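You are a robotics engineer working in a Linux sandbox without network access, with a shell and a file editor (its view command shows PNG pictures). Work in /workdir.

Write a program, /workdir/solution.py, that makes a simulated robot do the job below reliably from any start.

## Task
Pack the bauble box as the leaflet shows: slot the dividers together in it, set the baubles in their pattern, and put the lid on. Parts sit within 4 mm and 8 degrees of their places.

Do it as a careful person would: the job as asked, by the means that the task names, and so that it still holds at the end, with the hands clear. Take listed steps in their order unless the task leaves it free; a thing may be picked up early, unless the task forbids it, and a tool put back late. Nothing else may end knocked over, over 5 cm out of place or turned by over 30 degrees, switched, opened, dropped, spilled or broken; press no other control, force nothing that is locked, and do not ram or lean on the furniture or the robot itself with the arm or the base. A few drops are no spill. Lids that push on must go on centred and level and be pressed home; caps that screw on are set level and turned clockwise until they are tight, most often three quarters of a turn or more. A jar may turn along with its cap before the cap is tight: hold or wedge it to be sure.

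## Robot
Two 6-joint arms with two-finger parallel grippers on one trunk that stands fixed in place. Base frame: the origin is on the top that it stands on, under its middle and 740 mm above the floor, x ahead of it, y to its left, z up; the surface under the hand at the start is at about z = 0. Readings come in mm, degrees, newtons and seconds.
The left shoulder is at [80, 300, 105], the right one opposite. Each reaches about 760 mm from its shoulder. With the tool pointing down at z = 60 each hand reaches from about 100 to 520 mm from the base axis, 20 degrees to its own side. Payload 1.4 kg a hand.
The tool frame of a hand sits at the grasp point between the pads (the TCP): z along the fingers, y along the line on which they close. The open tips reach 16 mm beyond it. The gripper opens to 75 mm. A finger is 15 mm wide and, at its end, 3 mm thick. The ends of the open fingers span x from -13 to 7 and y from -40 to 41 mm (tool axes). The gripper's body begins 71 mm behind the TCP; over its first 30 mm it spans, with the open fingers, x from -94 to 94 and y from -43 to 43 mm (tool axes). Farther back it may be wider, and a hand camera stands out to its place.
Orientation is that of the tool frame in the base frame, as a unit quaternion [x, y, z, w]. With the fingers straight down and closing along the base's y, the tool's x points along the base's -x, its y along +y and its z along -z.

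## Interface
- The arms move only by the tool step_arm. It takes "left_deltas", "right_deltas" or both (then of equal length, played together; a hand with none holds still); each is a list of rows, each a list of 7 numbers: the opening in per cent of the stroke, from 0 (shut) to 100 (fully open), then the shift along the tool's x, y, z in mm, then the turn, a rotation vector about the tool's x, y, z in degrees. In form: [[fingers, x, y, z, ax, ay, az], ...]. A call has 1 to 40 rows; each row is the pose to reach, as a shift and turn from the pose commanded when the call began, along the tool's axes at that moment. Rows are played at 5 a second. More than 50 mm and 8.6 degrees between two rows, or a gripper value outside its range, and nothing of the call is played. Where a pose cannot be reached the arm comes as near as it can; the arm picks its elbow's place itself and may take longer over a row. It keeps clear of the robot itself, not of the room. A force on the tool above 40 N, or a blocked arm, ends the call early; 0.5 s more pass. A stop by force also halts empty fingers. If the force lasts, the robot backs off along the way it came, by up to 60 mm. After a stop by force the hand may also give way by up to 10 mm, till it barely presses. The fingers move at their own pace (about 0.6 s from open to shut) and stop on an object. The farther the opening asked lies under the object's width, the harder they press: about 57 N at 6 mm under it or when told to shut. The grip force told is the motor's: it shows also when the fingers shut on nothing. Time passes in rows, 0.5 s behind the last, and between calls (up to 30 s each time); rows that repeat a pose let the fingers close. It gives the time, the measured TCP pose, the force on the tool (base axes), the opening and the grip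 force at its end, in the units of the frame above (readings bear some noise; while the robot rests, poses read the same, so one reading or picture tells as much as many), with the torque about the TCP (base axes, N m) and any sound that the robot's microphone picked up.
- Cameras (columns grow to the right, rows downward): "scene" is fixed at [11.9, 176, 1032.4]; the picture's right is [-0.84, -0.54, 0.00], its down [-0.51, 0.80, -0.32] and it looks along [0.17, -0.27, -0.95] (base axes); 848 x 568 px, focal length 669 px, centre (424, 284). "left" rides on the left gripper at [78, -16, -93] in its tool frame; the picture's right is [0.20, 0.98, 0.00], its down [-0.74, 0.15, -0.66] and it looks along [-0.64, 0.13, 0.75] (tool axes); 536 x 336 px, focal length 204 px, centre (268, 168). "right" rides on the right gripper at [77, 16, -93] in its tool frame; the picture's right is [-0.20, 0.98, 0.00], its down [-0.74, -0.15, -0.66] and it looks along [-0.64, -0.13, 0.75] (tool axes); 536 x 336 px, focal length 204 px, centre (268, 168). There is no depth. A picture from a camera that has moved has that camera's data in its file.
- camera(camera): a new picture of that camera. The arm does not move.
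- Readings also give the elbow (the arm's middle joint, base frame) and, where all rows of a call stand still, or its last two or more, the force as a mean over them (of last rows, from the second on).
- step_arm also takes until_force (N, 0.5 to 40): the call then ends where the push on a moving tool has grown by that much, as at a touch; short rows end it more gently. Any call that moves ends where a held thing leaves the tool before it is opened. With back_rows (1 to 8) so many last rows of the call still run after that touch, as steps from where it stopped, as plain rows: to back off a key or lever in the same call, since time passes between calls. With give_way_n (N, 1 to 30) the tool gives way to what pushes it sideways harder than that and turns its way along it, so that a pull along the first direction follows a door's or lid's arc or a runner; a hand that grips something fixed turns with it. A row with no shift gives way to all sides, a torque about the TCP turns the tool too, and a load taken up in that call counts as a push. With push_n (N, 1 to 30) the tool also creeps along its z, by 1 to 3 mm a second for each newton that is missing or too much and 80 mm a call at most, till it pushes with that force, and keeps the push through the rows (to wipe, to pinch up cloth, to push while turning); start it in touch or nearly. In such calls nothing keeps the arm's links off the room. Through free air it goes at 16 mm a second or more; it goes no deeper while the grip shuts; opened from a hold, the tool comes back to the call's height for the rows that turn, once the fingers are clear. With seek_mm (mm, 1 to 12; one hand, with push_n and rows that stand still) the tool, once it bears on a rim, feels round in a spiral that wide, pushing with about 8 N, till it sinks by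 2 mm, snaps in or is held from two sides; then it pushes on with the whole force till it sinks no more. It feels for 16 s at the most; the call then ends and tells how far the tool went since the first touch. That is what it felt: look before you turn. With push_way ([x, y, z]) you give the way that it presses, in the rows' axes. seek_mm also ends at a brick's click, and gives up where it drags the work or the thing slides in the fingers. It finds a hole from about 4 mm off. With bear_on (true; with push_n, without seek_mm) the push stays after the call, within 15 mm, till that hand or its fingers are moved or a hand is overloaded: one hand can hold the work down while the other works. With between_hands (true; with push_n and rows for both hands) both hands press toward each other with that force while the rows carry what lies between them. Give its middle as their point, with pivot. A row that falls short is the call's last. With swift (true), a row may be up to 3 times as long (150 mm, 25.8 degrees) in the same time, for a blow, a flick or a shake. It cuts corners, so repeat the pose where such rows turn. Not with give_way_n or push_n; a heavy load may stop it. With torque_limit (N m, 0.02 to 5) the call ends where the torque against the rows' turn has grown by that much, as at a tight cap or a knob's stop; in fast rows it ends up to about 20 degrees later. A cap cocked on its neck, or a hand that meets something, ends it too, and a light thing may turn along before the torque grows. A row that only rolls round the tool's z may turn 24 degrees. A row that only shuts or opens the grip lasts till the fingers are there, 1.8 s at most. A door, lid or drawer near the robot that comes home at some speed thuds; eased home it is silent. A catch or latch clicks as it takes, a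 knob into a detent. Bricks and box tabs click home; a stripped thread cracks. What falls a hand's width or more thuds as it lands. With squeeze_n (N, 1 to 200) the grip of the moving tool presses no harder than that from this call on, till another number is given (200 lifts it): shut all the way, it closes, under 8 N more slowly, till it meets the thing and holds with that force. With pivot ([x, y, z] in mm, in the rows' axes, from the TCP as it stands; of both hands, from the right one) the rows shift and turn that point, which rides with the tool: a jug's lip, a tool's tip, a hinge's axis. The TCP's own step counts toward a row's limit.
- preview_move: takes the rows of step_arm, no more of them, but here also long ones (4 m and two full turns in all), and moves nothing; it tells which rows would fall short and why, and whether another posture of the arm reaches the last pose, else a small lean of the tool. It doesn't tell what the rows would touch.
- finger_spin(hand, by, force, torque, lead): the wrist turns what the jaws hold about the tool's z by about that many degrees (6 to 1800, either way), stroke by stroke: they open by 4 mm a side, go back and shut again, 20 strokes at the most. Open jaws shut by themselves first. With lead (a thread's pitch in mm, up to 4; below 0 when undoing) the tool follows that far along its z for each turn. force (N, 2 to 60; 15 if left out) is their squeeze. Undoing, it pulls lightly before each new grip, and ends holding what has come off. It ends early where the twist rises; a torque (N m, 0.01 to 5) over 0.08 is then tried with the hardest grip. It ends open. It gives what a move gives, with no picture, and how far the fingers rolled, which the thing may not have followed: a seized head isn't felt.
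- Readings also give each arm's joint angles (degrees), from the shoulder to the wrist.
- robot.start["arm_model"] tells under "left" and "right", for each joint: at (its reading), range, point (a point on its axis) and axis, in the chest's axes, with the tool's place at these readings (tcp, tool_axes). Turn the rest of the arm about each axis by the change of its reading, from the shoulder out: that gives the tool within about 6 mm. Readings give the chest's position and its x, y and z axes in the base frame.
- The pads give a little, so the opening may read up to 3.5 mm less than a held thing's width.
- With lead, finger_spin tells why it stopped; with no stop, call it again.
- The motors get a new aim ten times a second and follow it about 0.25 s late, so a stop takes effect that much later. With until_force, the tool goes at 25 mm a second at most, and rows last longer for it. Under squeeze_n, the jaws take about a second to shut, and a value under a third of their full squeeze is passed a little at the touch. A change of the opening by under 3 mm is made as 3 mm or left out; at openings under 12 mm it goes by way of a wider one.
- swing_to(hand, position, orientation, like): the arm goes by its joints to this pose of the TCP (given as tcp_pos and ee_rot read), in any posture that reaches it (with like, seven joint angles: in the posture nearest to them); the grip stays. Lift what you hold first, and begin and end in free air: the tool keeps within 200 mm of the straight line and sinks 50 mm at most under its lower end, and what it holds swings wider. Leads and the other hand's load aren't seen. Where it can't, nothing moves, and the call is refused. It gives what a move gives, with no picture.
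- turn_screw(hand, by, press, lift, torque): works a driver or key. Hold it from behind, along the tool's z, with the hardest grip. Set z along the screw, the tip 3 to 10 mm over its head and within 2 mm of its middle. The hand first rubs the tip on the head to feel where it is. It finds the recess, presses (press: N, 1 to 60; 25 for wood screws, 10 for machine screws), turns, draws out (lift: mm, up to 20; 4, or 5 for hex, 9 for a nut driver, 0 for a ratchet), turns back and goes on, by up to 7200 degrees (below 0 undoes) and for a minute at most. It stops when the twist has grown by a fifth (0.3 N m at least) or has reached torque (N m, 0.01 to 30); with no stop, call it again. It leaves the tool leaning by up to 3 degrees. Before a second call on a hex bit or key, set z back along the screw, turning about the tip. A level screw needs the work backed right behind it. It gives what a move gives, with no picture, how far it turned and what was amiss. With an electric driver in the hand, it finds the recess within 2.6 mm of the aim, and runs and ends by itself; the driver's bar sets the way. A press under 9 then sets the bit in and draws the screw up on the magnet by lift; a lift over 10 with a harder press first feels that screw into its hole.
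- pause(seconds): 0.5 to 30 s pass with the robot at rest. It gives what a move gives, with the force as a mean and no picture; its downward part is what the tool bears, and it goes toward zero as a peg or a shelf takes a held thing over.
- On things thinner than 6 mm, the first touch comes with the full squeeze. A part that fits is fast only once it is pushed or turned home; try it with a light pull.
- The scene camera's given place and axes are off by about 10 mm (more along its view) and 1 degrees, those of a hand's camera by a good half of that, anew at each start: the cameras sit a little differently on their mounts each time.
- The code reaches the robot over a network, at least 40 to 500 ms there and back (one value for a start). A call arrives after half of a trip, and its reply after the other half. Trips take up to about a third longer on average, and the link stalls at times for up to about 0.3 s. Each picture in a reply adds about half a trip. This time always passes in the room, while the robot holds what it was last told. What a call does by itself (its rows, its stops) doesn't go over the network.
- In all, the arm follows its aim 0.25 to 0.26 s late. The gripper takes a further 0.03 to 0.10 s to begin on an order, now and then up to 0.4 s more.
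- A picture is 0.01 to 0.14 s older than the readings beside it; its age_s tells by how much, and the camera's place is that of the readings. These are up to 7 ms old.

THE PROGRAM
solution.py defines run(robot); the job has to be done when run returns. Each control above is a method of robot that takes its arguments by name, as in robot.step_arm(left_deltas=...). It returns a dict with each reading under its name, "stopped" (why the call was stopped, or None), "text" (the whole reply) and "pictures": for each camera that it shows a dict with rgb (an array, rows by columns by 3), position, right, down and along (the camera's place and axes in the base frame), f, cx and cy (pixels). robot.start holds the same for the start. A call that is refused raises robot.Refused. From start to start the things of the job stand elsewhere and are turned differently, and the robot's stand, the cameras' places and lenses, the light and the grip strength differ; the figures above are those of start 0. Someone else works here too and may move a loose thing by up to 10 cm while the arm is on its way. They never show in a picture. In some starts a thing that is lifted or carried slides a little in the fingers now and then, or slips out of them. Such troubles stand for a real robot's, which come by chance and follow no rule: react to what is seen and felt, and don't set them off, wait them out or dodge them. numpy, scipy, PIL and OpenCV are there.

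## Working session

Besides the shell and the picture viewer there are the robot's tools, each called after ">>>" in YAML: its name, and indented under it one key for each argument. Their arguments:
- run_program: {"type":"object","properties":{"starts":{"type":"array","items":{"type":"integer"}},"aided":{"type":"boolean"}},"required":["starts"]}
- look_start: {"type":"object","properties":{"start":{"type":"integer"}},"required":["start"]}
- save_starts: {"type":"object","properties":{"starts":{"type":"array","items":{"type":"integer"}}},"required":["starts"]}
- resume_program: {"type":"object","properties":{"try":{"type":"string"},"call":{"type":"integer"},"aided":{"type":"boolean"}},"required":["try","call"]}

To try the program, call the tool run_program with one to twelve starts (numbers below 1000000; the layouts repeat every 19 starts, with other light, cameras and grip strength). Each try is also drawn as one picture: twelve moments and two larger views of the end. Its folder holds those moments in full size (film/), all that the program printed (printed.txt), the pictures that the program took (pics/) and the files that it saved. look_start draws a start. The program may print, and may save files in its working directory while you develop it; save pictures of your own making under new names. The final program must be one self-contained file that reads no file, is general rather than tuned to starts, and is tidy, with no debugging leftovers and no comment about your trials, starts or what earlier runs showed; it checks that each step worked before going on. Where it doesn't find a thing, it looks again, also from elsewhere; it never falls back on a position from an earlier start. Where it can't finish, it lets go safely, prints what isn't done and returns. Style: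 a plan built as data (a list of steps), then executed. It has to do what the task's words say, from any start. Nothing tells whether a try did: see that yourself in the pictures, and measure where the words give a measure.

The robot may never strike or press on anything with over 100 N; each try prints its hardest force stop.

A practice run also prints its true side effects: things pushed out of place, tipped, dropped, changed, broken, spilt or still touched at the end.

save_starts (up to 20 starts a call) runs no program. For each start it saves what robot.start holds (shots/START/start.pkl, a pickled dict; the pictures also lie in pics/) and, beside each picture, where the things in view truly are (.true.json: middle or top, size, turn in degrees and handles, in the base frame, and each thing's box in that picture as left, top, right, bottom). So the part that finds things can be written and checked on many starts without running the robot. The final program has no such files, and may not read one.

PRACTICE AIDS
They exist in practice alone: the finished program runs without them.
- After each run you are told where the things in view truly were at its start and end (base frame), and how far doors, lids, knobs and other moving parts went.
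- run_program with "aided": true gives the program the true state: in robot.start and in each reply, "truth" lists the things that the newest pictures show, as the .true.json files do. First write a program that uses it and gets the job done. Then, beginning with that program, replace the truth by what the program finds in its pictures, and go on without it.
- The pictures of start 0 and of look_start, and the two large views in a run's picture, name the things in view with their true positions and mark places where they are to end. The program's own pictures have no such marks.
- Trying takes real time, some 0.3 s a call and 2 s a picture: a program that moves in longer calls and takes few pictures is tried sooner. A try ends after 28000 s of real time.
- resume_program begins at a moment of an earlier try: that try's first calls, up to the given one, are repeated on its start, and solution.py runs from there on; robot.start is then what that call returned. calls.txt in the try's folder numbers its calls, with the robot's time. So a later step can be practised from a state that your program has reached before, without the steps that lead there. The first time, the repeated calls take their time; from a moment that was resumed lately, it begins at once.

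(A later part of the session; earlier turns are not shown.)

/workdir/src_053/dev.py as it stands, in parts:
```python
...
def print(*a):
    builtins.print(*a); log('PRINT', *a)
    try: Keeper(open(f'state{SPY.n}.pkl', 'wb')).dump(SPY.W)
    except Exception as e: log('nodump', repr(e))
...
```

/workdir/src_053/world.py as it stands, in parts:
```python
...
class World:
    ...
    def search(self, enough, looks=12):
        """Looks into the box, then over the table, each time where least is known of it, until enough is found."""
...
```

>>> run_program:
  starts: [102,226,125,1059,1090,1049,300,301,302,303,304,305]
  aided: true

```text
start 102: the program ran to its end; ended at 909 s after 560 calls; force stops 0; side effects: none; picture: runs/054_start102/film.png
truly, at the start (base frame, mm): bauble box middle [317.0, 126.0, 27.0], turned -9.0 degrees; red divider middle [417.0, 384.0, 26.0], turned -93.0 degrees; red divider middle [465.0, 381.0, 26.0], turned -93.0 degrees; green divider middle [412.0, -120.0, 26.0], turned -90.0 degrees; green divider middle [460.0, -120.0, 26.0], turned -90.0 degrees; silver bauble middle [166.0, -232.0, 21.0], turned 159.0 degrees; gold bauble middle [137.0, -165.0, 21.0], turned 84.0 degrees; gold bauble middle [169.0, -57.0, 21.0], turned 126.0 degrees; gold bauble middle [354.0, -184.0, 33.0], turned -90.0 degrees; gold bauble middle [292.0, -56.0, 33.0], turned -90.0 degrees; red bauble middle [446.0, -264.0, 18.0], turned -180.0 degrees; red bauble middle [291.0, -123.0, 33.0], turned 0.0 degrees; red bauble middle [292.0, -184.0, 33.0], turned -90.0 degrees; red bauble middle [354.0, -120.0, 33.0], turned -90.0 degrees; window lid middle [261.0, 338.0, 37.0], turned 110.0 degrees; parts board middle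 [345.0, 388.0, 8.0], turned -93.0 degrees
truly, at the end (base frame, mm): bauble box middle [312.0, 123.0, 27.0], turned -9.0 degrees; red divider middle [315.0, 146.0, 24.0], turned 171.0 degrees; red divider middle [309.0, 100.0, 24.0], turned 170.0 degrees; green divider middle [335.0, 120.0, 24.0], turned -98.0 degrees; green divider middle [289.0, 127.0, 24.0], turned -97.0 degrees; silver bauble middle [312.0, 124.0, 25.0], turned -151.0 degrees; gold bauble middle [319.0, 168.0, 25.0], turned 106.0 degrees; gold bauble middle [305.0, 77.0, 25.0], turned 157.0 degrees; gold bauble middle [359.0, 116.0, 25.0], turned -48.0 degrees; gold bauble middle [266.0, 131.0, 25.0], turned -60.0 degrees; red bauble middle [272.0, 178.0, 25.0], turned -50.0 degrees; red bauble middle [258.0, 83.0, 25.0], turned -8.0 degrees; red bauble middle [364.0, 163.0, 25.0], turned -63.0 degrees; red bauble middle [350.0, 70.0, 25.0], turned -70.0 degrees; window lid middle [311.0, 123.0, 58.0], turned 81.0 degrees; parts board middle [346.0, 388.0, 8.0], turned -93.0 degrees
red bauble in the first corner: the red bauble in the first corner doesn't sit right
red bauble in the third corner: the red bauble in the third corner doesn't sit right
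The box is packed.
end t 908.9 pics 122

start 226: the program ran to its end; ended at 761 s after 312 calls; force stops 0; side effects: none; picture: runs/054_start226/film.png
truly, at the start (base frame, mm): bauble box middle [271.0, 139.0, 27.0], turned -17.0 degrees; red divider middle [426.0, 385.0, 26.0], turned -87.0 degrees; red divider middle [473.0, 387.0, 26.0], turned -87.0 degrees; green divider middle [412.0, -120.0, 26.0], turned -90.0 degrees; green divider middle [460.0, -120.0, 26.0], turned -90.0 degrees; silver bauble middle [173.0, -160.0, 21.0], turned -8.0 degrees; gold bauble middle [146.0, -232.0, 21.0], turned 61.0 degrees; gold bauble middle [153.0, -26.0, 21.0], turned -169.0 degrees; gold bauble middle [468.0, 34.0, 17.0], turned -154.0 degrees; gold bauble middle [292.0, -56.0, 33.0], turned -90.0 degrees; red bauble middle [325.0, 32.0, 17.0], turned -180.0 degrees; red bauble middle [354.0, -56.0, 33.0], turned -90.0 degrees; red bauble middle [379.0, -276.0, 17.0], turned -40.0 degrees; red bauble middle [354.0, -120.0, 33.0], turned -90.0 degrees; window lid middle [285.0, 461.0, 36.0], turned -131.0 degrees; parts board middle [354.0, 381.0, 8.0], turned -87.0 degrees
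truly, at the end (base frame, mm): bauble box middle [528.0, 393.0, 38.0], turned -87.0 degrees; red divider middle [551.0, 394.0, 31.0], turned 93.0 degrees; red divider middle [506.0, 392.0, 38.0], turned -87.0 degrees; green divider middle [412.0, -120.0, 26.0], turned -90.0 degrees; green divider middle [460.0, -120.0, 26.0], turned -90.0 degrees; silver bauble middle [173.0, -160.0, 21.0], turned -8.0 degrees; gold bauble middle [146.0, -232.0, 21.0], turned 61.0 degrees; gold bauble middle [153.0, -26.0, 21.0], turned -169.0 degrees; gold bauble middle [468.0, 34.0, 17.0], turned -154.0 degrees; gold bauble middle [292.0, -56.0, 33.0], turned -90.0 degrees; red bauble middle [325.0, 32.0, 17.0], turned -180.0 degrees; red bauble middle [354.0, -56.0, 33.0], turned -90.0 degrees; red bauble middle [379.0, -276.0, 17.0], turned -40.0 degrees; red bauble middle [354.0, -120.0, 33.0], turned -90.0 degrees; window lid middle [282.0, 461.0, 36.0], turned -131.0 degrees; parts board middle [352.0, 380.0, 8.0], turned -87.0 degrees
red divider in the second guides: no camera can get a view of that place
red divider in the second guides: no camera can get a view of that place
red divider in the second guides: no camera can get a view of that place
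red divider in the second guides: no red divider is to be found
red divider in the second guides: no red divider is to be found
red divider in the second guides: no red divider is to be found
red divider in the second guides: no red divider is to be found
red divider in the second guides: no red divider is to be found
Not done: red divider in the second guides; green divider in the first notches; green divider in the second notches; silver bauble in the middle; gold bauble at the first side; gold bauble at the second side; gold bauble at the third side; gold bauble at the fourth side; red bauble in the first corner; red bauble in the second corner; red bauble in the third corner; red bauble in the fourth corner; pink lid on the box
end t 760.6 pics 82

start 125: the program ran to its end; ended at 960 s after 615 calls; force stops 0; side effects: none; picture: runs/054_start125/film.png
truly, at the start (base frame, mm): bauble box middle [261.0, 35.0, 27.0], turned 75.0 degrees; red divider middle [402.0, 289.0, 26.0], turned -100.0 degrees; red divider middle [449.0, 280.0, 26.0], turned -100.0 degrees; green divider middle [412.0, -220.0, 26.0], turned -90.0 degrees; green divider middle [460.0, -220.0, 26.0], turned -90.0 degrees; silver bauble middle [142.0, -327.0, 21.0], turned -100.0 degrees; gold bauble middle [230.0, -156.0, 33.0], turned -90.0 degrees; gold bauble middle [156.0, -201.0, 21.0], turned -38.0 degrees; gold bauble middle [354.0, -284.0, 33.0], turned -90.0 degrees; gold bauble middle [292.0, -156.0, 33.0], turned -90.0 degrees; red bauble middle [292.0, -220.0, 33.0], turned -90.0 degrees; red bauble middle [449.0, -61.0, 17.0], turned -162.0 degrees; red bauble middle [292.0, -284.0, 33.0], turned -90.0 degrees; red bauble middle [394.0,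 -387.0, 17.0], turned -127.0 degrees; window lid middle [288.0, 366.0, 37.0], turned 113.0 degrees; parts board middle [331.0, 301.0, 8.0], turned -100.0 degrees
truly, at the end (base frame, mm): bauble box middle [265.0, 39.0, 27.0], turned 75.0 degrees; red divider middle [288.0, 33.0, 24.0], turned 75.0 degrees; red divider middle [243.0, 45.0, 24.0], turned 75.0 degrees; green divider middle [259.0, 17.0, 24.0], turned -15.0 degrees; green divider middle [271.0, 62.0, 24.0], turned -14.0 degrees; silver bauble middle [266.0, 40.0, 25.0], turned -65.0 degrees; gold bauble middle [219.0, 51.0, 25.0], turned -65.0 degrees; gold bauble middle [256.0, -5.0, 25.0], turned -3.0 degrees; gold bauble middle [311.0, 27.0, 25.0], turned -35.0 degrees; gold bauble middle [277.0, 84.0, 25.0], turned -55.0 degrees; red bauble middle [208.0, 5.0, 25.0], turned -44.0 degrees; red bauble middle [233.0, 97.0, 25.0], turned -55.0 degrees; red bauble middle [299.0, -18.0, 25.0], turned -42.0 degrees; red bauble middle [323.0, 73.0, 25.0], turned -63.0 degrees; window lid middle [266.0, 39.0, 58.0], turned 76.0 degrees; parts board middle [331.0, 301.0, 8.0], turned -100.0 degrees
silver bauble in the middle: the fingers don't get down to the silver bauble
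red bauble in the first corner: the red bauble doesn't lie as it did
The box is packed.
end t 959.8 pics 138

start 1059: the program ran to its end; ended at 756 s after 490 calls; force stops 0; side effects: none; picture: runs/054_start1059/film.png
truly, at the start (base frame, mm): bauble box middle [326.0, 212.0, 27.0], turned 29.0 degrees; red divider middle [426.0, 465.0, 26.0], turned -92.0 degrees; red divider middle [474.0, 463.0, 26.0], turned -92.0 degrees; green divider middle [416.0, -51.0, 26.0], turned -89.0 degrees; green divider middle [464.0, -51.0, 26.0], turned -89.0 degrees; silver bauble middle [234.0, -118.0, 33.0], turned -89.0 degrees; gold bauble middle [166.0, -8.0, 21.0], turned -114.0 degrees; gold bauble middle [146.0, -119.0, 21.0], turned -124.0 degrees; gold bauble middle [358.0, -116.0, 33.0], turned -89.0 degrees; gold bauble middle [295.0, 11.0, 33.0], turned -89.0 degrees; red bauble middle [296.0, -53.0, 33.0], turned -89.0 degrees; red bauble middle [357.0, 12.0, 33.0], turned -89.0 degrees; red bauble middle [296.0, -117.0, 33.0], turned -89.0 degrees; red bauble middle [358.0, -52.0, 33.0], turned -89.0 degrees; window lid middle [285.0, 560.0, 34.0], turned 161.0 degrees; parts board middle [354.0, 468.0, 8.0], turned -92.0 degrees
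truly, at the end (base frame, mm): bauble box middle [319.0, 214.0, 27.0], turned 30.0 degrees; red divider middle [331.0, 194.0, 24.0], turned -150.0 degrees; red divider middle [307.0, 233.0, 24.0], turned -150.0 degrees; green divider middle [299.0, 202.0, 24.0], turned -58.0 degrees; green divider middle [339.0, 225.0, 24.0], turned -59.0 degrees; silver bauble middle [318.0, 215.0, 25.0], turned -39.0 degrees; gold bauble middle [296.0, 254.0, 25.0], turned -54.0 degrees; gold bauble middle [341.0, 173.0, 25.0], turned -64.0 degrees; gold bauble middle [277.0, 189.0, 25.0], turned -91.0 degrees; gold bauble middle [360.0, 237.0, 25.0], turned -50.0 degrees; red bauble middle [253.0, 230.0, 25.0], turned -64.0 degrees; red bauble middle [336.0, 277.0, 25.0], turned -50.0 degrees; red bauble middle [382.0, 197.0, 25.0], turned -50.0 degrees; red bauble middle [300.0, 149.0, 25.0], turned -73.0 degrees; window lid middle [319.0, 214.0, 58.0], turned 120.0 degrees; parts board middle [354.0, 468.0, 8.0], turned -92.0 degrees
red bauble in the third corner: the red bauble in the third corner doesn't sit right
The box is packed.
end t 755.8 pics 102

start 1090: the program ran to its end; ended at 784 s after 510 calls; force stops 0; side effects: none; picture: runs/054_start1090/film.png
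truly, at the start (base frame, mm): bauble box middle [317.0, 126.0, 27.0], turned -9.0 degrees; red divider middle [417.0, 384.0, 26.0], turned -93.0 degrees; red divider middle [465.0, 381.0, 26.0], turned -93.0 degrees; green divider middle [412.0, -120.0, 26.0], turned -90.0 degrees; green divider middle [460.0, -120.0, 26.0], turned -90.0 degrees; silver bauble middle [166.0, -232.0, 21.0], turned 159.0 degrees; gold bauble middle [137.0, -165.0, 21.0], turned 84.0 degrees; gold bauble middle [169.0, -57.0, 21.0], turned 126.0 degrees; gold bauble middle [354.0, -184.0, 33.0], turned -90.0 degrees; gold bauble middle [292.0, -56.0, 33.0], turned -90.0 degrees; red bauble middle [446.0, -264.0, 18.0], turned -180.0 degrees; red bauble middle [291.0, -123.0, 33.0], turned 0.0 degrees; red bauble middle [292.0, -184.0, 33.0], turned -90.0 degrees; red bauble middle [354.0, -120.0, 33.0], turned -90.0 degrees; window lid middle [261.0, 338.0, 37.0], turned 110.0 degrees; parts board middle [345.0, 388.0, 8.0], turned -93.0 degrees
truly, at the end (base frame, mm): bauble box middle [313.0, 124.0, 27.0], turned -9.0 degrees; red divider middle [317.0, 147.0, 24.0], turned 171.0 degrees; red divider middle [310.0, 101.0, 24.0], turned 171.0 degrees; green divider middle [336.0, 121.0, 24.0], turned -99.0 degrees; green divider middle [291.0, 127.0, 24.0], turned -99.0 degrees; silver bauble middle [313.0, 126.0, 25.0], turned -151.0 degrees; gold bauble middle [320.0, 170.0, 25.0], turned 165.0 degrees; gold bauble middle [306.0, 79.0, 25.0], turned 157.0 degrees; gold bauble middle [361.0, 119.0, 25.0], turned -48.0 degrees; gold bauble middle [266.0, 132.0, 25.0], turned -69.0 degrees; red bauble middle [274.0, 179.0, 25.0], turned -55.0 degrees; red bauble middle [260.0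, 85.0, 25.0], turned -29.0 degrees; red bauble middle [365.0, 165.0, 25.0], turned -38.0 degrees; red bauble middle [353.0, 72.0, 25.0], turned -69.0 degrees; window lid middle [313.0, 124.0, 58.0], turned 81.0 degrees; parts board middle [346.0, 388.0, 8.0], turned -93.0 degrees
The box is packed.
end t 784.2 pics 107

start 1049: the program ran to its end; ended at 878 s after 491 calls; force stops 0; side effects: none; picture: runs/054_start1049/film.png
truly, at the start (base frame, mm): bauble box middle [340.0, 195.0, 27.0], turned -63.0 degrees; red divider middle [430.0, 467.0, 26.0], turned -89.0 degrees; red divider middle [478.0, 467.0, 26.0], turned -89.0 degrees; green divider middle [421.0, -56.0, 26.0], turned -90.0 degrees; green divider middle [469.0, -56.0, 26.0], turned -90.0 degrees; silver bauble middle [144.0, 10.0, 21.0], turned 8.0 degrees; gold bauble middle [167.0, -87.0, 21.0], turned 53.0 degrees; gold bauble middle [167.0, 71.0, 21.0], turned -47.0 degrees; gold bauble middle [363.0, -121.0, 33.0], turned -90.0 degrees; gold bauble middle [301.0, 7.0, 33.0], turned -90.0 degrees; red bauble middle [423.0, 108.0, 17.0], turned 90.0 degrees; red bauble middle [363.0, 7.0, 33.0], turned -90.0 degrees; red bauble middle [301.0, -121.0, 33.0], turned -90.0 degrees; red bauble middle [363.0, -57.0, 33.0], turned -90.0 degrees; window lid middle [274.0, 470.0, 37.0], turned -176.0 degrees; parts board middle [358.0, 466.0, 8.0], turned -89.0 degrees
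truly, at the end (base frame, mm): bauble box middle [332.0, 196.0, 27.0], turned -63.0 degrees; red divider middle [353.0, 206.0, 24.0], turned 116.0 degrees; red divider middle [311.0, 186.0, 24.0], turned 116.0 degrees; green divider middle [342.0, 176.0, 24.0], turned 26.0 degrees; green divider middle [322.0, 217.0, 24.0], turned 26.0 degrees; silver bauble middle [331.0, 196.0, 25.0], turned 56.0 degrees; gold bauble middle [373.0, 218.0, 25.0], turned 110.0 degrees; gold bauble middle [311.0, 238.0, 25.0], turned -1.0 degrees; gold bauble middle [351.0, 154.0, 25.0], turned -69.0 degrees; gold bauble middle [290.0, 175.0, 25.0], turned -70.0 degrees; red bauble middle [268.0, 218.0, 25.0], turned -117.0 degrees; red bauble middle [310.0, 134.0, 25.0], turned -103.0 degrees; red bauble middle [352.0, 259.0, 25.0], turned -14.0 degrees; red bauble middle [393.0, 176.0, 25.0], turned -67.0 degrees; window lid middle [331.0, 196.0, 58.0], turned 116.0 degrees; parts board middle [358.0, 466.0, 8.0], turned -89.0 degrees
The box is packed.
end t 877.4 pics 104

start 300: the program ran to its end; ended at 1262 s after 722 calls; force stops 0; side effects: none; picture: runs/054_start300/film.png
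truly, at the start (base frame, mm): bauble box middle [369.0, 133.0, 27.0], turned -171.0 degrees; red divider middle [405.0, 382.0, 26.0], turned -76.0 degrees; red divider middle [452.0, 394.0, 26.0], turned -76.0 degrees; green divider middle [422.0, -117.0, 26.0], turned -92.0 degrees; green divider middle [470.0, -119.0, 26.0], turned -92.0 degrees; gold bauble middle [243.0, -45.0, 33.0], turned -92.0 degrees; gold bauble middle [187.0, -31.0, 21.0], turned -132.0 degrees; gold bauble middle [362.0, -178.0, 33.0], turned -92.0 degrees; red bauble middle [302.0, -112.0, 33.0], turned -92.0 degrees; red bauble middle [329.0, -269.0, 17.0], turned 57.0 degrees; red bauble middle [399.0, -274.0, 17.0], turned -20.0 degrees; window lid middle [265.0, 344.0, 37.0], turned 33.0 degrees; parts board middle [335.0, 366.0, 8.0], turned -76.0 degrees; parts board middle [350.0, -114.0, 8.0], turned -92.0 degrees; box leaflet middle [613.0, 144.0, 133.0], turned -90.0 degrees
truly, at the end (base frame, mm): bauble box middle [366.0, 130.0, 27.0], turned -171.0 degrees; red divider middle [370.0, 107.0, 24.0], turned 9.0 degrees; red divider middle [363.0, 153.0, 24.0], turned 9.0 degrees; green divider middle [343.0, 127.0, 24.0], turned -82.0 degrees; green divider middle [389.0, 134.0, 24.0], turned -81.0 degrees; silver bauble middle [369.0, 131.0, 25.0], turned 48.0 degrees; gold bauble middle [413.0, 138.0, 25.0], turned -54.0 degrees; gold bauble middle [320.0, 124.0, 25.0], turned -81.0 degrees; gold bauble middle [371.0, 83.0, 25.0], turned -85.0 degrees; gold bauble middle [359.0, 177.0, 25.0], turned -180.0 degrees; red bauble middle [405.0, 184.0, 25.0], turned -43.0 degrees; red bauble middle [312.0, 170.0, 25.0], turned -54.0 degrees; red bauble middle [328.0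, 77.0, 25.0], turned 101.0 degrees; red bauble middle [420.0, 91.0, 25.0], turned -124.0 degrees; window lid middle [367.0, 130.0, 58.0], turned 8.0 degrees; parts board middle [335.0, 366.0, 8.0], turned -76.0 degrees
silver bauble in the middle: the silver bauble has slipped out
The box is packed.
end t 1261.8 pics 150

start 301: the program ran to its end; ended at 718 s after 460 calls; force stops 0; side effects: none; picture: runs/054_start301/film.png
truly, at the start (base frame, mm): bauble box middle [270.0, 130.0, 27.0], turned 58.0 degrees; red divider middle [374.0, 398.0, 26.0], turned -92.0 degrees; red divider middle [421.0, 396.0, 26.0], turned -92.0 degrees; green divider middle [376.0, -93.0, 26.0], turned -88.0 degrees; green divider middle [424.0, -92.0, 26.0], turned -88.0 degrees; silver bauble middle [116.0, -161.0, 21.0], turned -128.0 degrees; gold bauble middle [192.0, -35.0, 33.0], turned -88.0 degrees; gold bauble middle [97.0, 3.0, 21.0], turned 30.0 degrees; gold bauble middle [320.0, -159.0, 33.0], turned -88.0 degrees; gold bauble middle [254.0, -33.0, 33.0], turned -88.0 degrees; red bauble middle [256.0, -97.0, 33.0], turned -88.0 degrees; red bauble middle [316.0, -31.0, 33.0], turned -88.0 degrees; red bauble middle [258.0, -161.0, 33.0], turned -88.0 degrees; red bauble middle [318.0, -95.0, 33.0], turned -88.0 degrees; window lid middle [218.0, 404.0, 37.0], turned -167.0 degrees; parts board middle [302.0, 400.0, 8.0], turned -92.0 degrees
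truly, at the end (base frame, mm): bauble box middle [270.0, 123.0, 27.0], turned 60.0 degrees; red divider middle [289.0, 111.0, 24.0], turned -121.0 degrees; red divider middle [250.0, 135.0, 24.0], turned -121.0 degrees; green divider middle [258.0, 103.0, 24.0], turned -31.0 degrees; green divider middle [282.0, 142.0, 24.0], turned -31.0 degrees; silver bauble middle [270.0, 125.0, 25.0], turned -111.0 degrees; gold bauble middle [229.0, 147.0, 25.0], turned -58.0 degrees; gold bauble middle [246.0, 81.0, 25.0], turned 144.0 degrees; gold bauble middle [310.0, 101.0, 25.0], turned -59.0 degrees; gold bauble middle [294.0, 165.0, 25.0], turned -59.0 degrees; red bauble middle [205.0, 108.0, 25.0], turned -60.0 degrees; red bauble middle [253.0, 186.0, 25.0], turned -70.0 degrees; red bauble middle [333.0, 139.0, 25.0], turned -59.0 degrees; red bauble middle [287.0, 60.0, 25.0], turned -70.0 degrees; window lid middle [271.0, 123.0, 58.0], turned 150.0 degrees; parts board middle [302.0, 400.0, 8.0], turned -92.0 degrees
The box is packed.
end t 717.6 pics 96

start 302: the program ran to its end; ended at 1008 s after 651 calls; force stops 0; side effects: none; picture: runs/054_start302/film.png
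truly, at the start (base frame, mm): bauble box middle [271.0, 139.0, 27.0], turned -17.0 degrees; red divider middle [426.0, 385.0, 26.0], turned -87.0 degrees; red divider middle [473.0, 387.0, 26.0], turned -87.0 degrees; green divider middle [412.0, -120.0, 26.0], turned -90.0 degrees; green divider middle [460.0, -120.0, 26.0], turned -90.0 degrees; silver bauble middle [173.0, -160.0, 21.0], turned -8.0 degrees; gold bauble middle [146.0, -232.0, 21.0], turned 61.0 degrees; gold bauble middle [153.0, -26.0, 21.0], turned -169.0 degrees; gold bauble middle [468.0, 34.0, 17.0], turned -154.0 degrees; gold bauble middle [292.0, -56.0, 33.0], turned -90.0 degrees; red bauble middle [325.0, 32.0, 17.0], turned -180.0 degrees; red bauble middle [354.0, -56.0, 33.0], turned -90.0 degrees; red bauble middle [379.0, -276.0, 17.0], turned -40.0 degrees; red bauble middle [354.0, -120.0, 33.0], turned -90.0 degrees; window lid middle [285.0, 461.0, 36.0], turned -131.0 degrees; parts board middle [354.0, 381.0, 8.0], turned -87.0 degrees
truly, at the end (base frame, mm): bauble box middle [266.0, 137.0, 27.0], turned -16.0 degrees; red divider middle [272.0, 159.0, 24.0], turned 164.0 degrees; red divider middle [260.0, 115.0, 24.0], turned -16.0 degrees; green divider middle [288.0, 131.0, 24.0], turned -106.0 degrees; green divider middle [244.0, 144.0, 24.0], turned -106.0 degrees; silver bauble middle [266.0, 136.0, 25.0], turned 27.0 degrees; gold bauble middle [278.0, 181.0, 25.0], turned 135.0 degrees; gold bauble middle [220.0, 149.0, 25.0], turned -129.0 degrees; gold bauble middle [310.0, 124.0, 25.0], turned 143.0 degrees; gold bauble middle [254.0, 92.0, 25.0], turned -89.0 degrees; red bauble middle [207.0, 105.0, 25.0], turned 155.0 degrees; red bauble middle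 [298.0, 79.0, 25.0], turned -79.0 degrees; red bauble middle [233.0, 194.0, 25.0], turned -125.0 degrees; red bauble middle [321.0, 170.0, 25.0], turned -68.0 degrees; window lid middle [267.0, 137.0, 58.0], turned 164.0 degrees; parts board middle [354.0, 381.0, 8.0], turned -87.0 degrees
gold bauble at the third side: the gold bauble doesn't lie as it did
The box is packed.
end t 1007.6 pics 135

start 303: the program ran to its end; ended at 863 s after 523 calls; force stops 0; side effects: none; picture: runs/054_start303/film.png
truly, at the start (base frame, mm): bauble box middle [321.0, 178.0, 27.0], turned -162.0 degrees; red divider middle [366.0, 408.0, 26.0], turned -88.0 degrees; red divider middle [414.0, 410.0, 26.0], turned -88.0 degrees; green divider middle [362.0, -70.0, 26.0], turned -90.0 degrees; green divider middle [410.0, -70.0, 26.0], turned -90.0 degrees; silver bauble middle [180.0, -134.0, 33.0], turned -90.0 degrees; gold bauble middle [124.0, -29.0, 21.0], turned -19.0 degrees; gold bauble middle [97.0, -102.0, 21.0], turned -11.0 degrees; gold bauble middle [304.0, -134.0, 33.0], turned -90.0 degrees; gold bauble middle [239.0, -68.0, 33.0], turned 141.0 degrees; red bauble middle [297.0, -228.0, 17.0], turned -54.0 degrees; red bauble middle [304.0, -6.0, 33.0], turned -90.0 degrees; red bauble middle [242.0, -134.0, 33.0], turned -90.0 degrees; red bauble middle [304.0, -70.0, 33.0], turned -90.0 degrees; window lid middle [253.0, 371.0, 37.0], turned -174.0 degrees; parts board middle [294.0, 406.0, 8.0], turned -88.0 degrees
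truly, at the end (base frame, mm): bauble box middle [318.0, 181.0, 27.0], turned -162.0 degrees; red divider middle [326.0, 159.0, 24.0], turned -162.0 degrees; red divider middle [312.0, 203.0, 24.0], turned -162.0 degrees; green divider middle [297.0, 174.0, 24.0], turned -72.0 degrees; green divider middle [340.0, 188.0, 24.0], turned -72.0 degrees; silver bauble middle [320.0, 180.0, 25.0], turned -42.0 degrees; gold bauble middle [305.0, 226.0, 25.0], turned 38.0 degrees; gold bauble middle [334.0, 136.0, 25.0], turned 50.0 degrees; gold bauble middle [275.0, 166.0, 25.0], turned -63.0 degrees; gold bauble middle [364.0, 194.0, 25.0], turned 90.0 degrees; red bauble middle [378.0, 150.0, 25.0], turned -129.0 degrees; red bauble middle [350.0, 240.0, 25.0], turned -53.0 degrees; red bauble middle [288.0, 121.0, 25.0], turned -73.0 degrees; red bauble middle [260.0, 211.0, 25.0], turned -62.0 degrees; window lid middle [319.0, 180.0, 58.0], turned 108.0 degrees; parts board middle [294.0, 406.0, 8.0], turned -88.0 degrees
The box is packed.
end t 863.0 pics 113

start 304: the program ran to its end; ended at 752 s after 472 calls; force stops 0; side effects: none; picture: runs/054_start304/film.png
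truly, at the start (base frame, mm): bauble box middle [242.0, -104.0, 27.0], turned 54.0 degrees; red divider middle [421.0, 176.0, 26.0], turned -87.0 degrees; red divider middle [469.0, 178.0, 26.0], turned -87.0 degrees; green divider middle [419.0, -330.0, 26.0], turned -91.0 degrees; green divider middle [467.0, -331.0, 26.0], turned -91.0 degrees; silver bauble middle [171.0, -332.0, 21.0], turned 88.0 degrees; gold bauble middle [182.0, -399.0, 21.0], turned -113.0 degrees; gold bauble middle [360.0, -393.0, 33.0], turned -91.0 degrees; gold bauble middle [301.0, -264.0, 33.0], turned -91.0 degrees; red bauble middle [299.0, -328.0, 33.0], turned -91.0 degrees; red bauble middle [363.0, -265.0, 33.0], turned -91.0 degrees; red bauble middle [298.0, -392.0, 33.0], turned -91.0 degrees; red bauble middle [361.0, -329.0, 33.0], turned -91.0 degrees; window lid middle [267.0, 188.0, 37.0], turned -67.0 degrees; parts board middle [347.0, -329.0, 8.0], turned -91.0 degrees; parts board middle [349.0, 172.0, 8.0], turned -87.0 degrees
truly, at the end (base frame, mm): bauble box middle [154.0, -109.0, 27.0], turned 51.0 degrees; red divider middle [171.0, -124.0, 24.0], turned -129.0 degrees; red divider middle [136.0, -95.0, 24.0], turned -129.0 degrees; green divider middle [139.0, -127.0, 24.0], turned -38.0 degrees; green divider middle [168.0, -92.0, 24.0], turned -39.0 degrees; silver bauble middle [154.0, -108.0, 25.0], turned -169.0 degrees; gold bauble middle [182.0, -73.0, 25.0], turned 29.0 degrees; gold bauble middle [124.0, -144.0, 25.0], turned -1.0 degrees; gold bauble middle [191.0, -138.0, 25.0], turned -20.0 degrees; gold bauble middle [117.0, -79.0, 25.0], turned -27.0 degrees; red bauble middle [86.0, -116.0, 25.0], turned -13.0 degrees; red bauble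 middle [145.0, -43.0, 25.0], turned -29.0 degrees; red bauble middle [219.0, -102.0, 25.0], turned -21.0 degrees; red bauble middle [161.0, -175.0, 25.0], turned -50.0 degrees; window lid middle [154.0, -110.0, 58.0], turned -129.0 degrees; parts board middle [347.0, -329.0, 8.0], turned -91.0 degrees
The box is packed.
end t 752.0 pics 101

start 305: the program ran to its end; ended at 800 s after 547 calls; force stops 0; side effects: none; picture: runs/054_start305/film.png
truly, at the start (base frame, mm): bauble box middle [302.0, 149.0, 27.0], turned -137.0 degrees; red divider middle [402.0, 393.0, 26.0], turned -90.0 degrees; red divider middle [450.0, 392.0, 26.0], turned -90.0 degrees; green divider middle [417.0, -105.0, 26.0], turned -92.0 degrees; green divider middle [465.0, -107.0, 26.0], turned -92.0 degrees; silver bauble middle [233.0, -162.0, 33.0], turned -92.0 degrees; gold bauble middle [169.0, -42.0, 21.0], turned -23.0 degrees; gold bauble middle [135.0, -190.0, 21.0], turned -173.0 degrees; gold bauble middle [357.0, -167.0, 33.0], turned -92.0 degrees; gold bauble middle [300.0, -36.0, 33.0], turned -92.0 degrees; red bauble middle [297.0, -100.0, 33.0], turned -92.0 degrees; red bauble middle [362.0, -39.0, 33.0], turned -92.0 degrees; red bauble middle [295.0, -164.0, 33.0], turned -92.0 degrees; red bauble middle [359.0, -103.0, 33.0], turned -92.0 degrees; window lid middle [272.0, 457.0, 37.0], turned -36.0 degrees; parts board middle [330.0, 393.0, 8.0], turned -90.0 degrees
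truly, at the end (base frame, mm): bauble box middle [292.0, 131.0, 27.0], turned -139.0 degrees; red divider middle [307.0, 113.0, 24.0], turned -139.0 degrees; red divider middle [276.0, 148.0, 24.0], turned -139.0 degrees; green divider middle [274.0, 116.0, 24.0], turned -49.0 degrees; green divider middle [309.0, 146.0, 24.0], turned -49.0 degrees; silver bauble middle [293.0, 133.0, 25.0], turned -73.0 degrees; gold bauble middle [261.0, 166.0, 25.0], turned 19.0 degrees; gold bauble middle [323.0, 96.0, 25.0], turned -152.0 degrees; gold bauble middle [258.0, 101.0, 25.0], turned -58.0 degrees; gold bauble middle [327.0, 162.0, 25.0], turned -73.0 degrees; red bauble middle [226.0, 135.0, 25.0], turned -84.0 degrees; red bauble middle [294.0, 197.0, 25.0], turned -81.0 degrees; red bauble middle [358.0, 127.0, 25.0], turned -73.0 degrees; red bauble middle [288.0, 67.0, 25.0], turned -72.0 degrees; window lid middle [291.0, 131.0, 58.0], turned -139.0 degrees; parts board middle [332.0, 393.0, 8.0], turned -90.0 degrees
green divider in the second notches: the fingers don't get down to the green divider
pink lid on the box: the gold bauble at the third side doesn't sit right
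The box is packed.
end t 799.9 pics 111
```

```bash
cd /workdir; sed -n '1,110p' runs/054_start226/dev.txt | cut -c1-190
```

```text
  70.6 #25 p9     box [272.2 141.9   0. ] yaw 164.0 tilt 0.1 lanes 1.0 ([271.0, 139.0, 27.0], -17.0)
  79.2 #28 p10     box not seen
  90.5 #32 p11     box not seen
  99.3 #35 p12     box not seen
 111.0 #39 p14     box not seen
 111.0 #39 p14 known the pink lid [286.9 457.9  17.7] | est-true [ 0.6 -0.   2.5] tilt 9/9 dyaw 0.4
 111.0 #39 p14 known the green divider [ 463.2 -119.6    6. ] | est-true [3.2 0.4 0. ] tilt 0/0 dyaw -0.7
 111.0 #39 p14 known the green divider [ 412.9 -117.4    6. ] | est-true [0.9 2.6 0. ] tilt 0/0 dyaw 0.2
 111.0 #39 p14 known the red divider [426.  383.6   6. ] | est-true [ 0.  -1.4  0. ] tilt 0/0 dyaw -0.1
 111.0 #39 p14 known the red divider [474.1 386.1   6. ] | est-true [ 1.1 -0.9  0. ] tilt 0/0 dyaw -0.2
 111.0 #39 p14 known the gold bauble [153.6 -26.4  17.8] | est-true [ 0.6 -0.4 -0.2] tilt 0/0
 111.0 #39 p14 known the gold bauble [292.6 -56.6  30. ] | est-true [ 0.6 -0.6 -0. ] tilt 0/0
 111.0 #39 p14 known the gold bauble [467.6  32.9  17.8] | est-true [-0.4 -1.1  3.8] tilt 0/119
 111.0 #39 p14 known the red bauble [ 356.9 -118.5   29.8] | est-true [ 2.9  1.5 -0.2] tilt 0/0
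 111.0 #39 p14 known the red bauble [325.6  30.   17.9] | est-true [ 0.6 -2.   3.9] tilt 0/119
 111.0 #39 p14 known the red bauble [355.3 -56.3  29.8] | est-true [ 1.3 -0.3 -0.2] tilt 0/0
 111.0 #39 p14 known the gold bauble [ 147.  -236.6   18.3] | est-true [ 1.  -4.6  0.3] tilt 0/0
 111.0 #39 p14 known the red bauble [ 382.8 -278.9   17.9] | est-true [ 3.8 -2.9  3.9] tilt 0/119
 111.0 #39 p14 known the silver bauble [ 174.7 -163.    18.6] | est-true [ 1.7 -3.   0.6] tilt 0/0
 111.0 #39 p14 leaflet 512.0145847497758 left edge 748.0
 117.7 #41 p15     refit True [426.2 386.4   6. ] | est-true [0.2 1.4 0. ] tilt 0/0 dyaw -0.1 
 117.7 #41 p15   inspect the red divider True [426.2 386.4   6. ] | est-true [0.2 1.4 0. ] tilt 0/0 dyaw -0.1
 124.0 #43 p16     refit False [426.2 386.4   6. ] | est-true [0.2 1.4 0. ] tilt 0/0 dyaw -0.1 
 128.9 #46 p16      down [-0.2  0.3 -1.1]
 130.4 #48 p17     held open 1.6 [-6.6 -0.  39.2] | est-true [1.2 1.4 0. ] tilt 0/0 dyaw -0.1 
 133.1 #49 p17   pick None left the red divider cost 4 rel 10 open 1.6 [-12.4  28.8  74.5  76.5 100.1  80.4]
 137.2 #51 p18     held open 1.6 [-6.6 -0.  39.2] | est-true [ 0.8 -0.9  0.7] tilt 0/0 dyaw -0.8 
 137.2 #51 p18   over True [ 30.2  -0.1 109.8  61.8  91.9  13.3]
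 156.3 #65 p18       press [262.6 166.2  42.3] after [262.7 165.8  42.5]
 156.3 #65 p18   slide_home True
 156.3 #66 p19     held open 1.6 [-6.6 -0.  39.2] | est-true [0.5 0.  1. ] tilt 0/0 dyaw -0.7 
 156.3 #66 p19     stays True
 169.7 #75 p19      down [ 0.2 -0.3  2.9]
 172.5 #77 p19       press [264.6 165.5  60.8] after [264.6 165.3  61.3]
 177.6 #80 p20   sits True [276.6 164.1   4.2] SLOT| est-true [-0.5  0.6  0. ] tilt 0/0 dyaw 0.0
 177.6 #80 p20 STEP red divider in the first guides None
 181.6 #82 p21     refit True [474.4 388.7   6. ] | est-true [1.4 1.7 0. ] tilt 0/0 dyaw 0.1 
 181.6 #82 p21   inspect the red divider True [474.4 388.7   6. ] | est-true [1.4 1.7 0. ] tilt 0/0 dyaw 0.1
 186.4 #84 p22     refit False [474.4 388.7   6. ] | est-true [1.4 1.7 0. ] tilt 0/0 dyaw 0.1 
 193.2 #89 p22      down [-2.4 -0.2 -1.5]
 194.7 #91 p23     held open 1.6 [-7.2  0.  39. ] | est-true [0.7 1.6 0. ] tilt 0/1 dyaw -0.0 
 197.4 #92 p23   pick None left the red divider cost 6 rel 10 open 1.6 [-11.2  35.3  65.   77.4  80.4 -98.4]
 201.7 #94 p24     held open 1.6 [-7.2  0.  39. ] | est-true [ 0.7 -0.   4.3] tilt 1/5 dyaw -0.3 
 201.7 #94 p24   over True [ 38.7   2.4 107.2  62.6  93.3  22.2]
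 215.8 #103 p25     held open 1.6 [-7.2  0.  39. ] | est-true [ 1.6 -0.2  4.1] tilt 0/5 dyaw -0.3 
 215.8 #103 p25   over True [ 38.9   2.1 107.7  62.2  93.3  22.3]
 229.3 #112 p25       line slide_home z 51 miss [-0.3  0.1 13.1] [ 0.3 -1.1  0. ] F [0.3, 1.2, 11.4]
 232.4 #113 p25       line wiggle z 51 miss [ 2.7 -2.1 10.5] [ 0.4 -1.4  0. ] F [-0.7, 0.3, 9.9]
 235.3 #114 p25       line wiggle z 51 miss [ 2.8 -2.1  9.2] [ 0.4 -1.5  0.1] F [0.5, -1.0, 5.8]
 238.2 #115 p25       line wiggle z 51 miss [ 3.8 -2.8  8.5] [ 0.5 -1.6  0.2] F [2.4, -0.5, 3.7]
 238.2 #115 p25   slide_home False
 242.0 #118 p26     held open 1.6 [-7.2  0.  39. ] | est-true [ 1.1 -0.6  4.4] tilt 1/5 dyaw -0.2 
 242.0 #118 p26     box not seen
 246.5 #120 p27     held open 1.6 [-7.2  0.  39. ] | est-true [1.3 1.9 2.7] tilt 29/33 dyaw -0.1 
 246.5 #120 p27     box not seen
 246.5 #120 p27   over True [ 10.3  -8.4 114.6  74.4  70.7  92.1]
 246.5 #120 p27 STEP red divider in the second guides EXC
 246.5 #120 p27 PRINT red divider in the second guides: no camera can get a view of that place
 248.1 #121 p27   recover None
 252.2 #123 p28     held open 1.6 [-7.2  0.  39. ] | est-true [1.2 0.2 3.9] tilt 0/4 dyaw -0.3 
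 252.2 #123 p28     box [282.5 181.1   0.3] yaw 163.4 tilt 0.6 lanes 1.7 ([261.0, 144.0, 64.0], -17.0)
 254.8 #125 p29     held open 1.6 [-7.2  0.  39. ] | est-true [ 1.4 -0.3  3.7] tilt 1/5 dyaw -0.5 
 254.8 #125 p29     box not seen
 259.7 #127 p30     held open 1.6 [-7.2  0.  39. ] | est-true [0.5 2.8 3.2] tilt 29/33 dyaw 0.1 
 259.7 #127 p30     box not seen
 259.7 #127 p30   over True [  1.2  -8.8 114.9  74.5  70.9  93.2]
 259.7 #127 p30 STEP red divider in the second guides EXC
 259.7 #127 p30 PRINT red divider in the second guides: no camera can get a view of that place
 261.3 #128 p30   recover None
 265.7 #130 p31     held open 1.6 [-7.2  0.  39. ] | est-true [0.9 0.4 3.8] tilt 0/5 dyaw -0.6 
 265.7 #130 p31     box [286.4 164.8   0.2] yaw 164.3 tilt 0.3 lanes 1.7 ([279.0, 181.0, 64.0], -16.0)
 268.4 #132 p32     held open 1.6 [-7.2  0.  39. ] | est-true [1.7 0.3 4.4] tilt 1/5 dyaw 0.2 
 268.4 #132 p32     box [287.  149.7   0.2] yaw 165.1 tilt 0.0 lanes 1.7 ([280.0, 163.0, 59.0], -16.0)
 270.9 #134 p33     held open 1.6 [-7.2  0.  39. ] | est-true [ 1.  -0.1  4.3] tilt 0/5 dyaw 0.1 
 270.9 #134 p33     box not seen
 275.3 #136 p34     held open 1.6 [-7.2  0.  39. ] | est-true [0.8 2.2 2.8] tilt 29/34 dyaw 0.4 
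 275.3 #136 p34     box not seen
 275.3 #136 p34   over True [  7.9  -5.2 111.4  73.3  70.7  94.5]
 275.3 #136 p34 STEP red divider in the second guides EXC
 275.3 #136 p34 PRINT red divider in the second guides: no camera can get a view of that place
 283.7 #140 p35     held open 1.6 [-7.2  0.  39. ] | est-true [ 0.9 -0.4  4. ] tilt 5/8 dyaw -0.3 
 286.0 #141 p35       line slide_home z 59 miss [-2.6  5.  25.5] [-2.1  0.8 -0.2] F [-6.4, 1.2, 6.1]
 292.6 #146 p35       line slide_home z 46 miss [-2.8  5.1 32.7] [-2.1  0.3 -0.3] F [1.0, 3.6, 14.3]
 296.7 #147 p35       line wiggle z 46 miss [-3.6  4.9 30.5] [-2.   0.2 -0.5] F [2.9, 3.0, 12.6]
 300.9 #148 p35       line wiggle z 46 miss [-2.9  5.  29. ] [-2.   0.2 -0.2] F [5.0, 3.1, 13.3]
 305.0 #149 p35       line wiggle z 46 miss [-2.9  5.1 27.9] [-1.8  0.3 -0.3] F [3.7, 3.0, 10.1]
 305.0 #149 p35   slide_home False
 306.3 #150 p35       line slide_home z 59 miss [-1.7  4.8 14.2] [-1.5  0.1 -0.4] F [-6.5, 1.0, 3.1]
 312.5 #155 p35       line slide_home z 46 miss [-1.7  5.  24.5] [-1.6  0.2 -0.4] F [-1.1, 3.6, 9.4]
 316.0 #156 p35       line wiggle z 46 miss [-2.3  5.  23.4] [-1.7  0.3 -0.6] F [4.0, 2.4, 8.9]
 319.8 #157 p35       line wiggle z 46 miss [-1.6  4.6 21.3] [-1.7  0.2 -0.5] F [4.4, 2.1, 9.6]
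 323.5 #158 p35       line wiggle z 46 miss [-1.8  5.2 20. ] [-1.6  0.4 -0.6] F [3.2, 0.9, 6.8]
 323.5 #158 p35   slide_home False
 324.6 #159 p35       line slide_home z 59 miss [-2.3  4.2  6.9] [-0.2  0.  -0.7] F [-6.5, 1.0, 0.7]
 330.2 #164 p35       line slide_home z 46 miss [-2.3  3.4 16.3] [-0.8  0.  -0.5] F [3.1, 4.4, 10.8]
 333.3 #165 p35       line wiggle z 46 miss [-2.8  3.6 16. ] [-0.7  0.1 -0.5] F [5.6, 3.3, 7.3]
 336.6 #166 p35       line wiggle z 46 miss [-2.1  3.4 16.4] [-0.9  0.  -0.7] F [3.9, 1.8, 7.9]
 340.1 #167 p35       line wiggle z 46 miss [-1.5  3.8 16.7] [-1.1  0.2 -0.4] F [3.6, 1.9, 6.5]
 340.1 #167 p35   slide_home False
 341.3 #168 p35       line slide_home z 59 miss [0.1 3.5 3.5] [-0.4 -0.  -0.4] F [-7.7, 0.1, 0.7]
 346.8 #173 p35       line slide_home z 46 miss [-0.4  3.1 15.6] [-1.1 -0.  -0.3] F [4.9, 3.7, 11.5]
 350.0 #174 p35       line wiggle z 46 miss [-0.5  3.1 15.9] [-1.3 -0.  -0.3] F [5.1, 3.1, 8.6]
 353.1 #175 p35       line wiggle z 46 miss [-0.8  3.3 16. ] [-1.5  0.1 -0.5] F [5.7, 1.7, 7.3]
 356.2 #176 p35       line wiggle z 46 miss [-0.3  3.7 16.1] [-1.3  0.2 -0.2] F [2.4, 1.6, 6.4]
 356.2 #176 p35   slide_home False
 362.9 #182 p35       line slide_home z 46 miss [ 2.1  2.6 15.7] [-1.4  0.1 -0. ] F [4.8, 3.7, 11.1]
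 366.1 #183 p35       line wiggle z 46 miss [ 2.   2.6 15.9] [-1.8  0.2 -0.1] F [4.1, 1.4, 6.3]
 369.2 #184 p35       line wiggle z 46 miss [ 1.9  2.5 15.8] [-1.7  0.1 -0.1] F [3.9, 2.2, 7.8]
 372.3 #185 p35       line wiggle z 46 miss [ 1.8  2.6 15.7] [-1.8  0.1 -0.1] F [4.3, 0.7, 7.3]
 372.3 #185 p35   slide_home False
```

View /workdir/runs/054_start226/film.png

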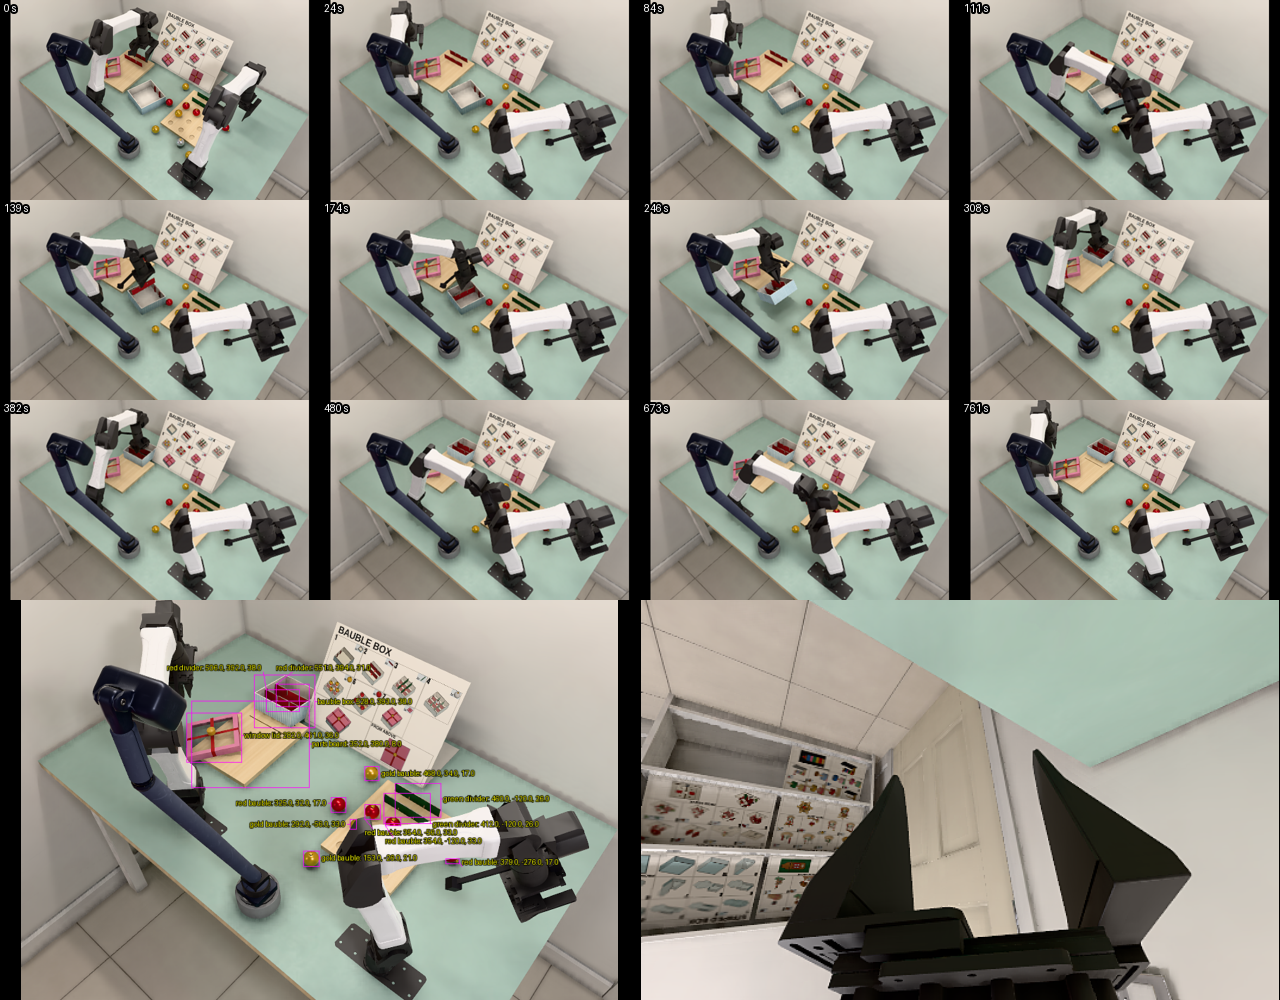

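```bash
cd /workdir/tmp; cat t126.py; cat > t141.py <<'EOF'
import glob,re,os
n=0;slid=0
for d in sorted(glob.glob('/workdir/runs/0[2-5]*_start*')):
    if not os.path.exists(d+'/dev.txt') or os.path.basename(d)[:3] in ('047','048'): continue
    L=open(d+'/dev.txt').read().split('\n'); held=None; col=None; last=None;first=None
    for i,l in enumerate(L):
        m=re.search(r'pick None \w+ the (\w+) (\w+)',l)
        if m: col=m.group(1) if m.group(2)=='divider' else None; first=held; new=True
        if ' held open' in l: held=l
        if col and 'over True' in l and new:
            new=False; n+=1
            m=re.search(r'open ([\d.]+).*est-true \[([^\]]+)\] tilt (\d+)/(\d+)',held); m0=re.search(r'open ([\d.]+)',first)
            if m:
                e=[float(x) for x in m.group(2).split()]; t=int(m.group(4))-int(m.group(3))
                if t>=3 or e[2]>3:
                    slid+=1
                    out=[]
                    for k in L[i+1:]:
                        if 'slide_home' in k and 'line' not in k or 'hook' in k or 'sits' in k or 'stays' in k: out.append(' '.join(k.split()[3:5]))
                        if 'line' in k and 'miss' in k: out.append(re.search(r'z (\d+) miss \[([^\]]+)\]',k).expand(r'\1')+'+'+re.search(r'miss \[([^\]]+)\]',k).group(1).split()[2])
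                        if 'STEP' in k: break
                    print(os.path.basename(d),l.split()[1],col,'open',m0.group(1),m.group(1),e,'tilt',t,'|',' '.join(out)[:170])
print(n,slid)
EOF
python3 t141.py
```

```text
import glob, re, os
for f in sorted(glob.glob('/workdir/runs/0[2-5][0-9]_start*/dev.txt')):
    if int(f.split('/')[-2][:3]) < 27: continue
    cur = None
    for l in open(f):
        if ' pick ' in l and 'divider' in l: cur = dict(pick=l.split('the ')[1].split(' open')[0], ev=[])
        elif cur is not None:
            if 'line wiggle' in l or 'line slide_home' in l:
                m = re.search(r'line (\w+) z (\d+) miss \[\s*(\S+)\s+(\S+)\s+(\S+?)\s*\]', l)
                if m and float(m[5]) > 3.9: cur['ev'].append(f'{m[1][0]}{m[2]}+{float(m[5]):.0f}')
            elif 'slide_home False' in l: cur['ev'].append('FALSE')
            elif 'stays False' in l: cur['ev'].append('nostay')
            elif 'sits False' in l: cur['ev'].append('NOSIT')
            elif 'STEP' in l:
                if cur['ev']: print(f.split('/')[-2], cur['pick'], ' '.join(cur['ev'])[:150])
                cur = None
022_start25 #118 green open 1.6 1.6 [1.3, -0.8, 3.8] tilt 1 | 38+4.3 slide_home True stays True sits True
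027_start40 #105 green open 1.4 1.4 [0.9, -1.2, 3.4] tilt 1 | slide_home True stays True sits True
027_start49 #47 red open 1.7 1.7 [-1.0, -0.5, 5.8] tilt -1 | 38+6.4 slide_home True stays True sits True
027_start49 #75 red open 1.7 1.7 [-1.3, 0.1, 4.9] tilt -1 | 38+6.5 slide_home True stays True sits True
029_start53 #55 red open 1.9 1.5 [1.0, 1.0, 3.6] tilt 3 | 53+7.2 53+6. 53+5.5 43+5.4 slide_home True stays True sits True
035_start68 #67 red open 1.6 1.6 [-0.1, -1.6, 5.2] tilt -1 | 39+6.9 slide_home True stays True sits True
043_start100 #39 red open 1.7 1.4 [-0.2, -1.1, 5.1] tilt 4 | 86+6.4 86+6.4 86+6.5 86+6.5 slide_home False 52+13.9 52+12.5 52+12.1 52+11.3 slide_home False
046_start112 #75 red open 1.6 1.6 [0.6, -0.6, 3.4] tilt 3 | 43+5.9 slide_home True stays True sits True
046_start53 #54 red open 1.5 1.5 [1.7, 0.9, 5.1] tilt 3 | 53+11.3 53+8.9 53+7.8 53+4.9 slide_home False stays True sits True
054_start1059 #130 green open 1.7 1.4 [-1.1, 0.3, 4.0] tilt 1 | 39+5.7 slide_home True stays True 56+5. sits True
054_start226 #94 red open 1.6 1.6 [0.7, -0.0, 4.3] tilt 4 | 51+13.1 51+10.5 51+9.2 51+8.5 slide_home False
390 11
```

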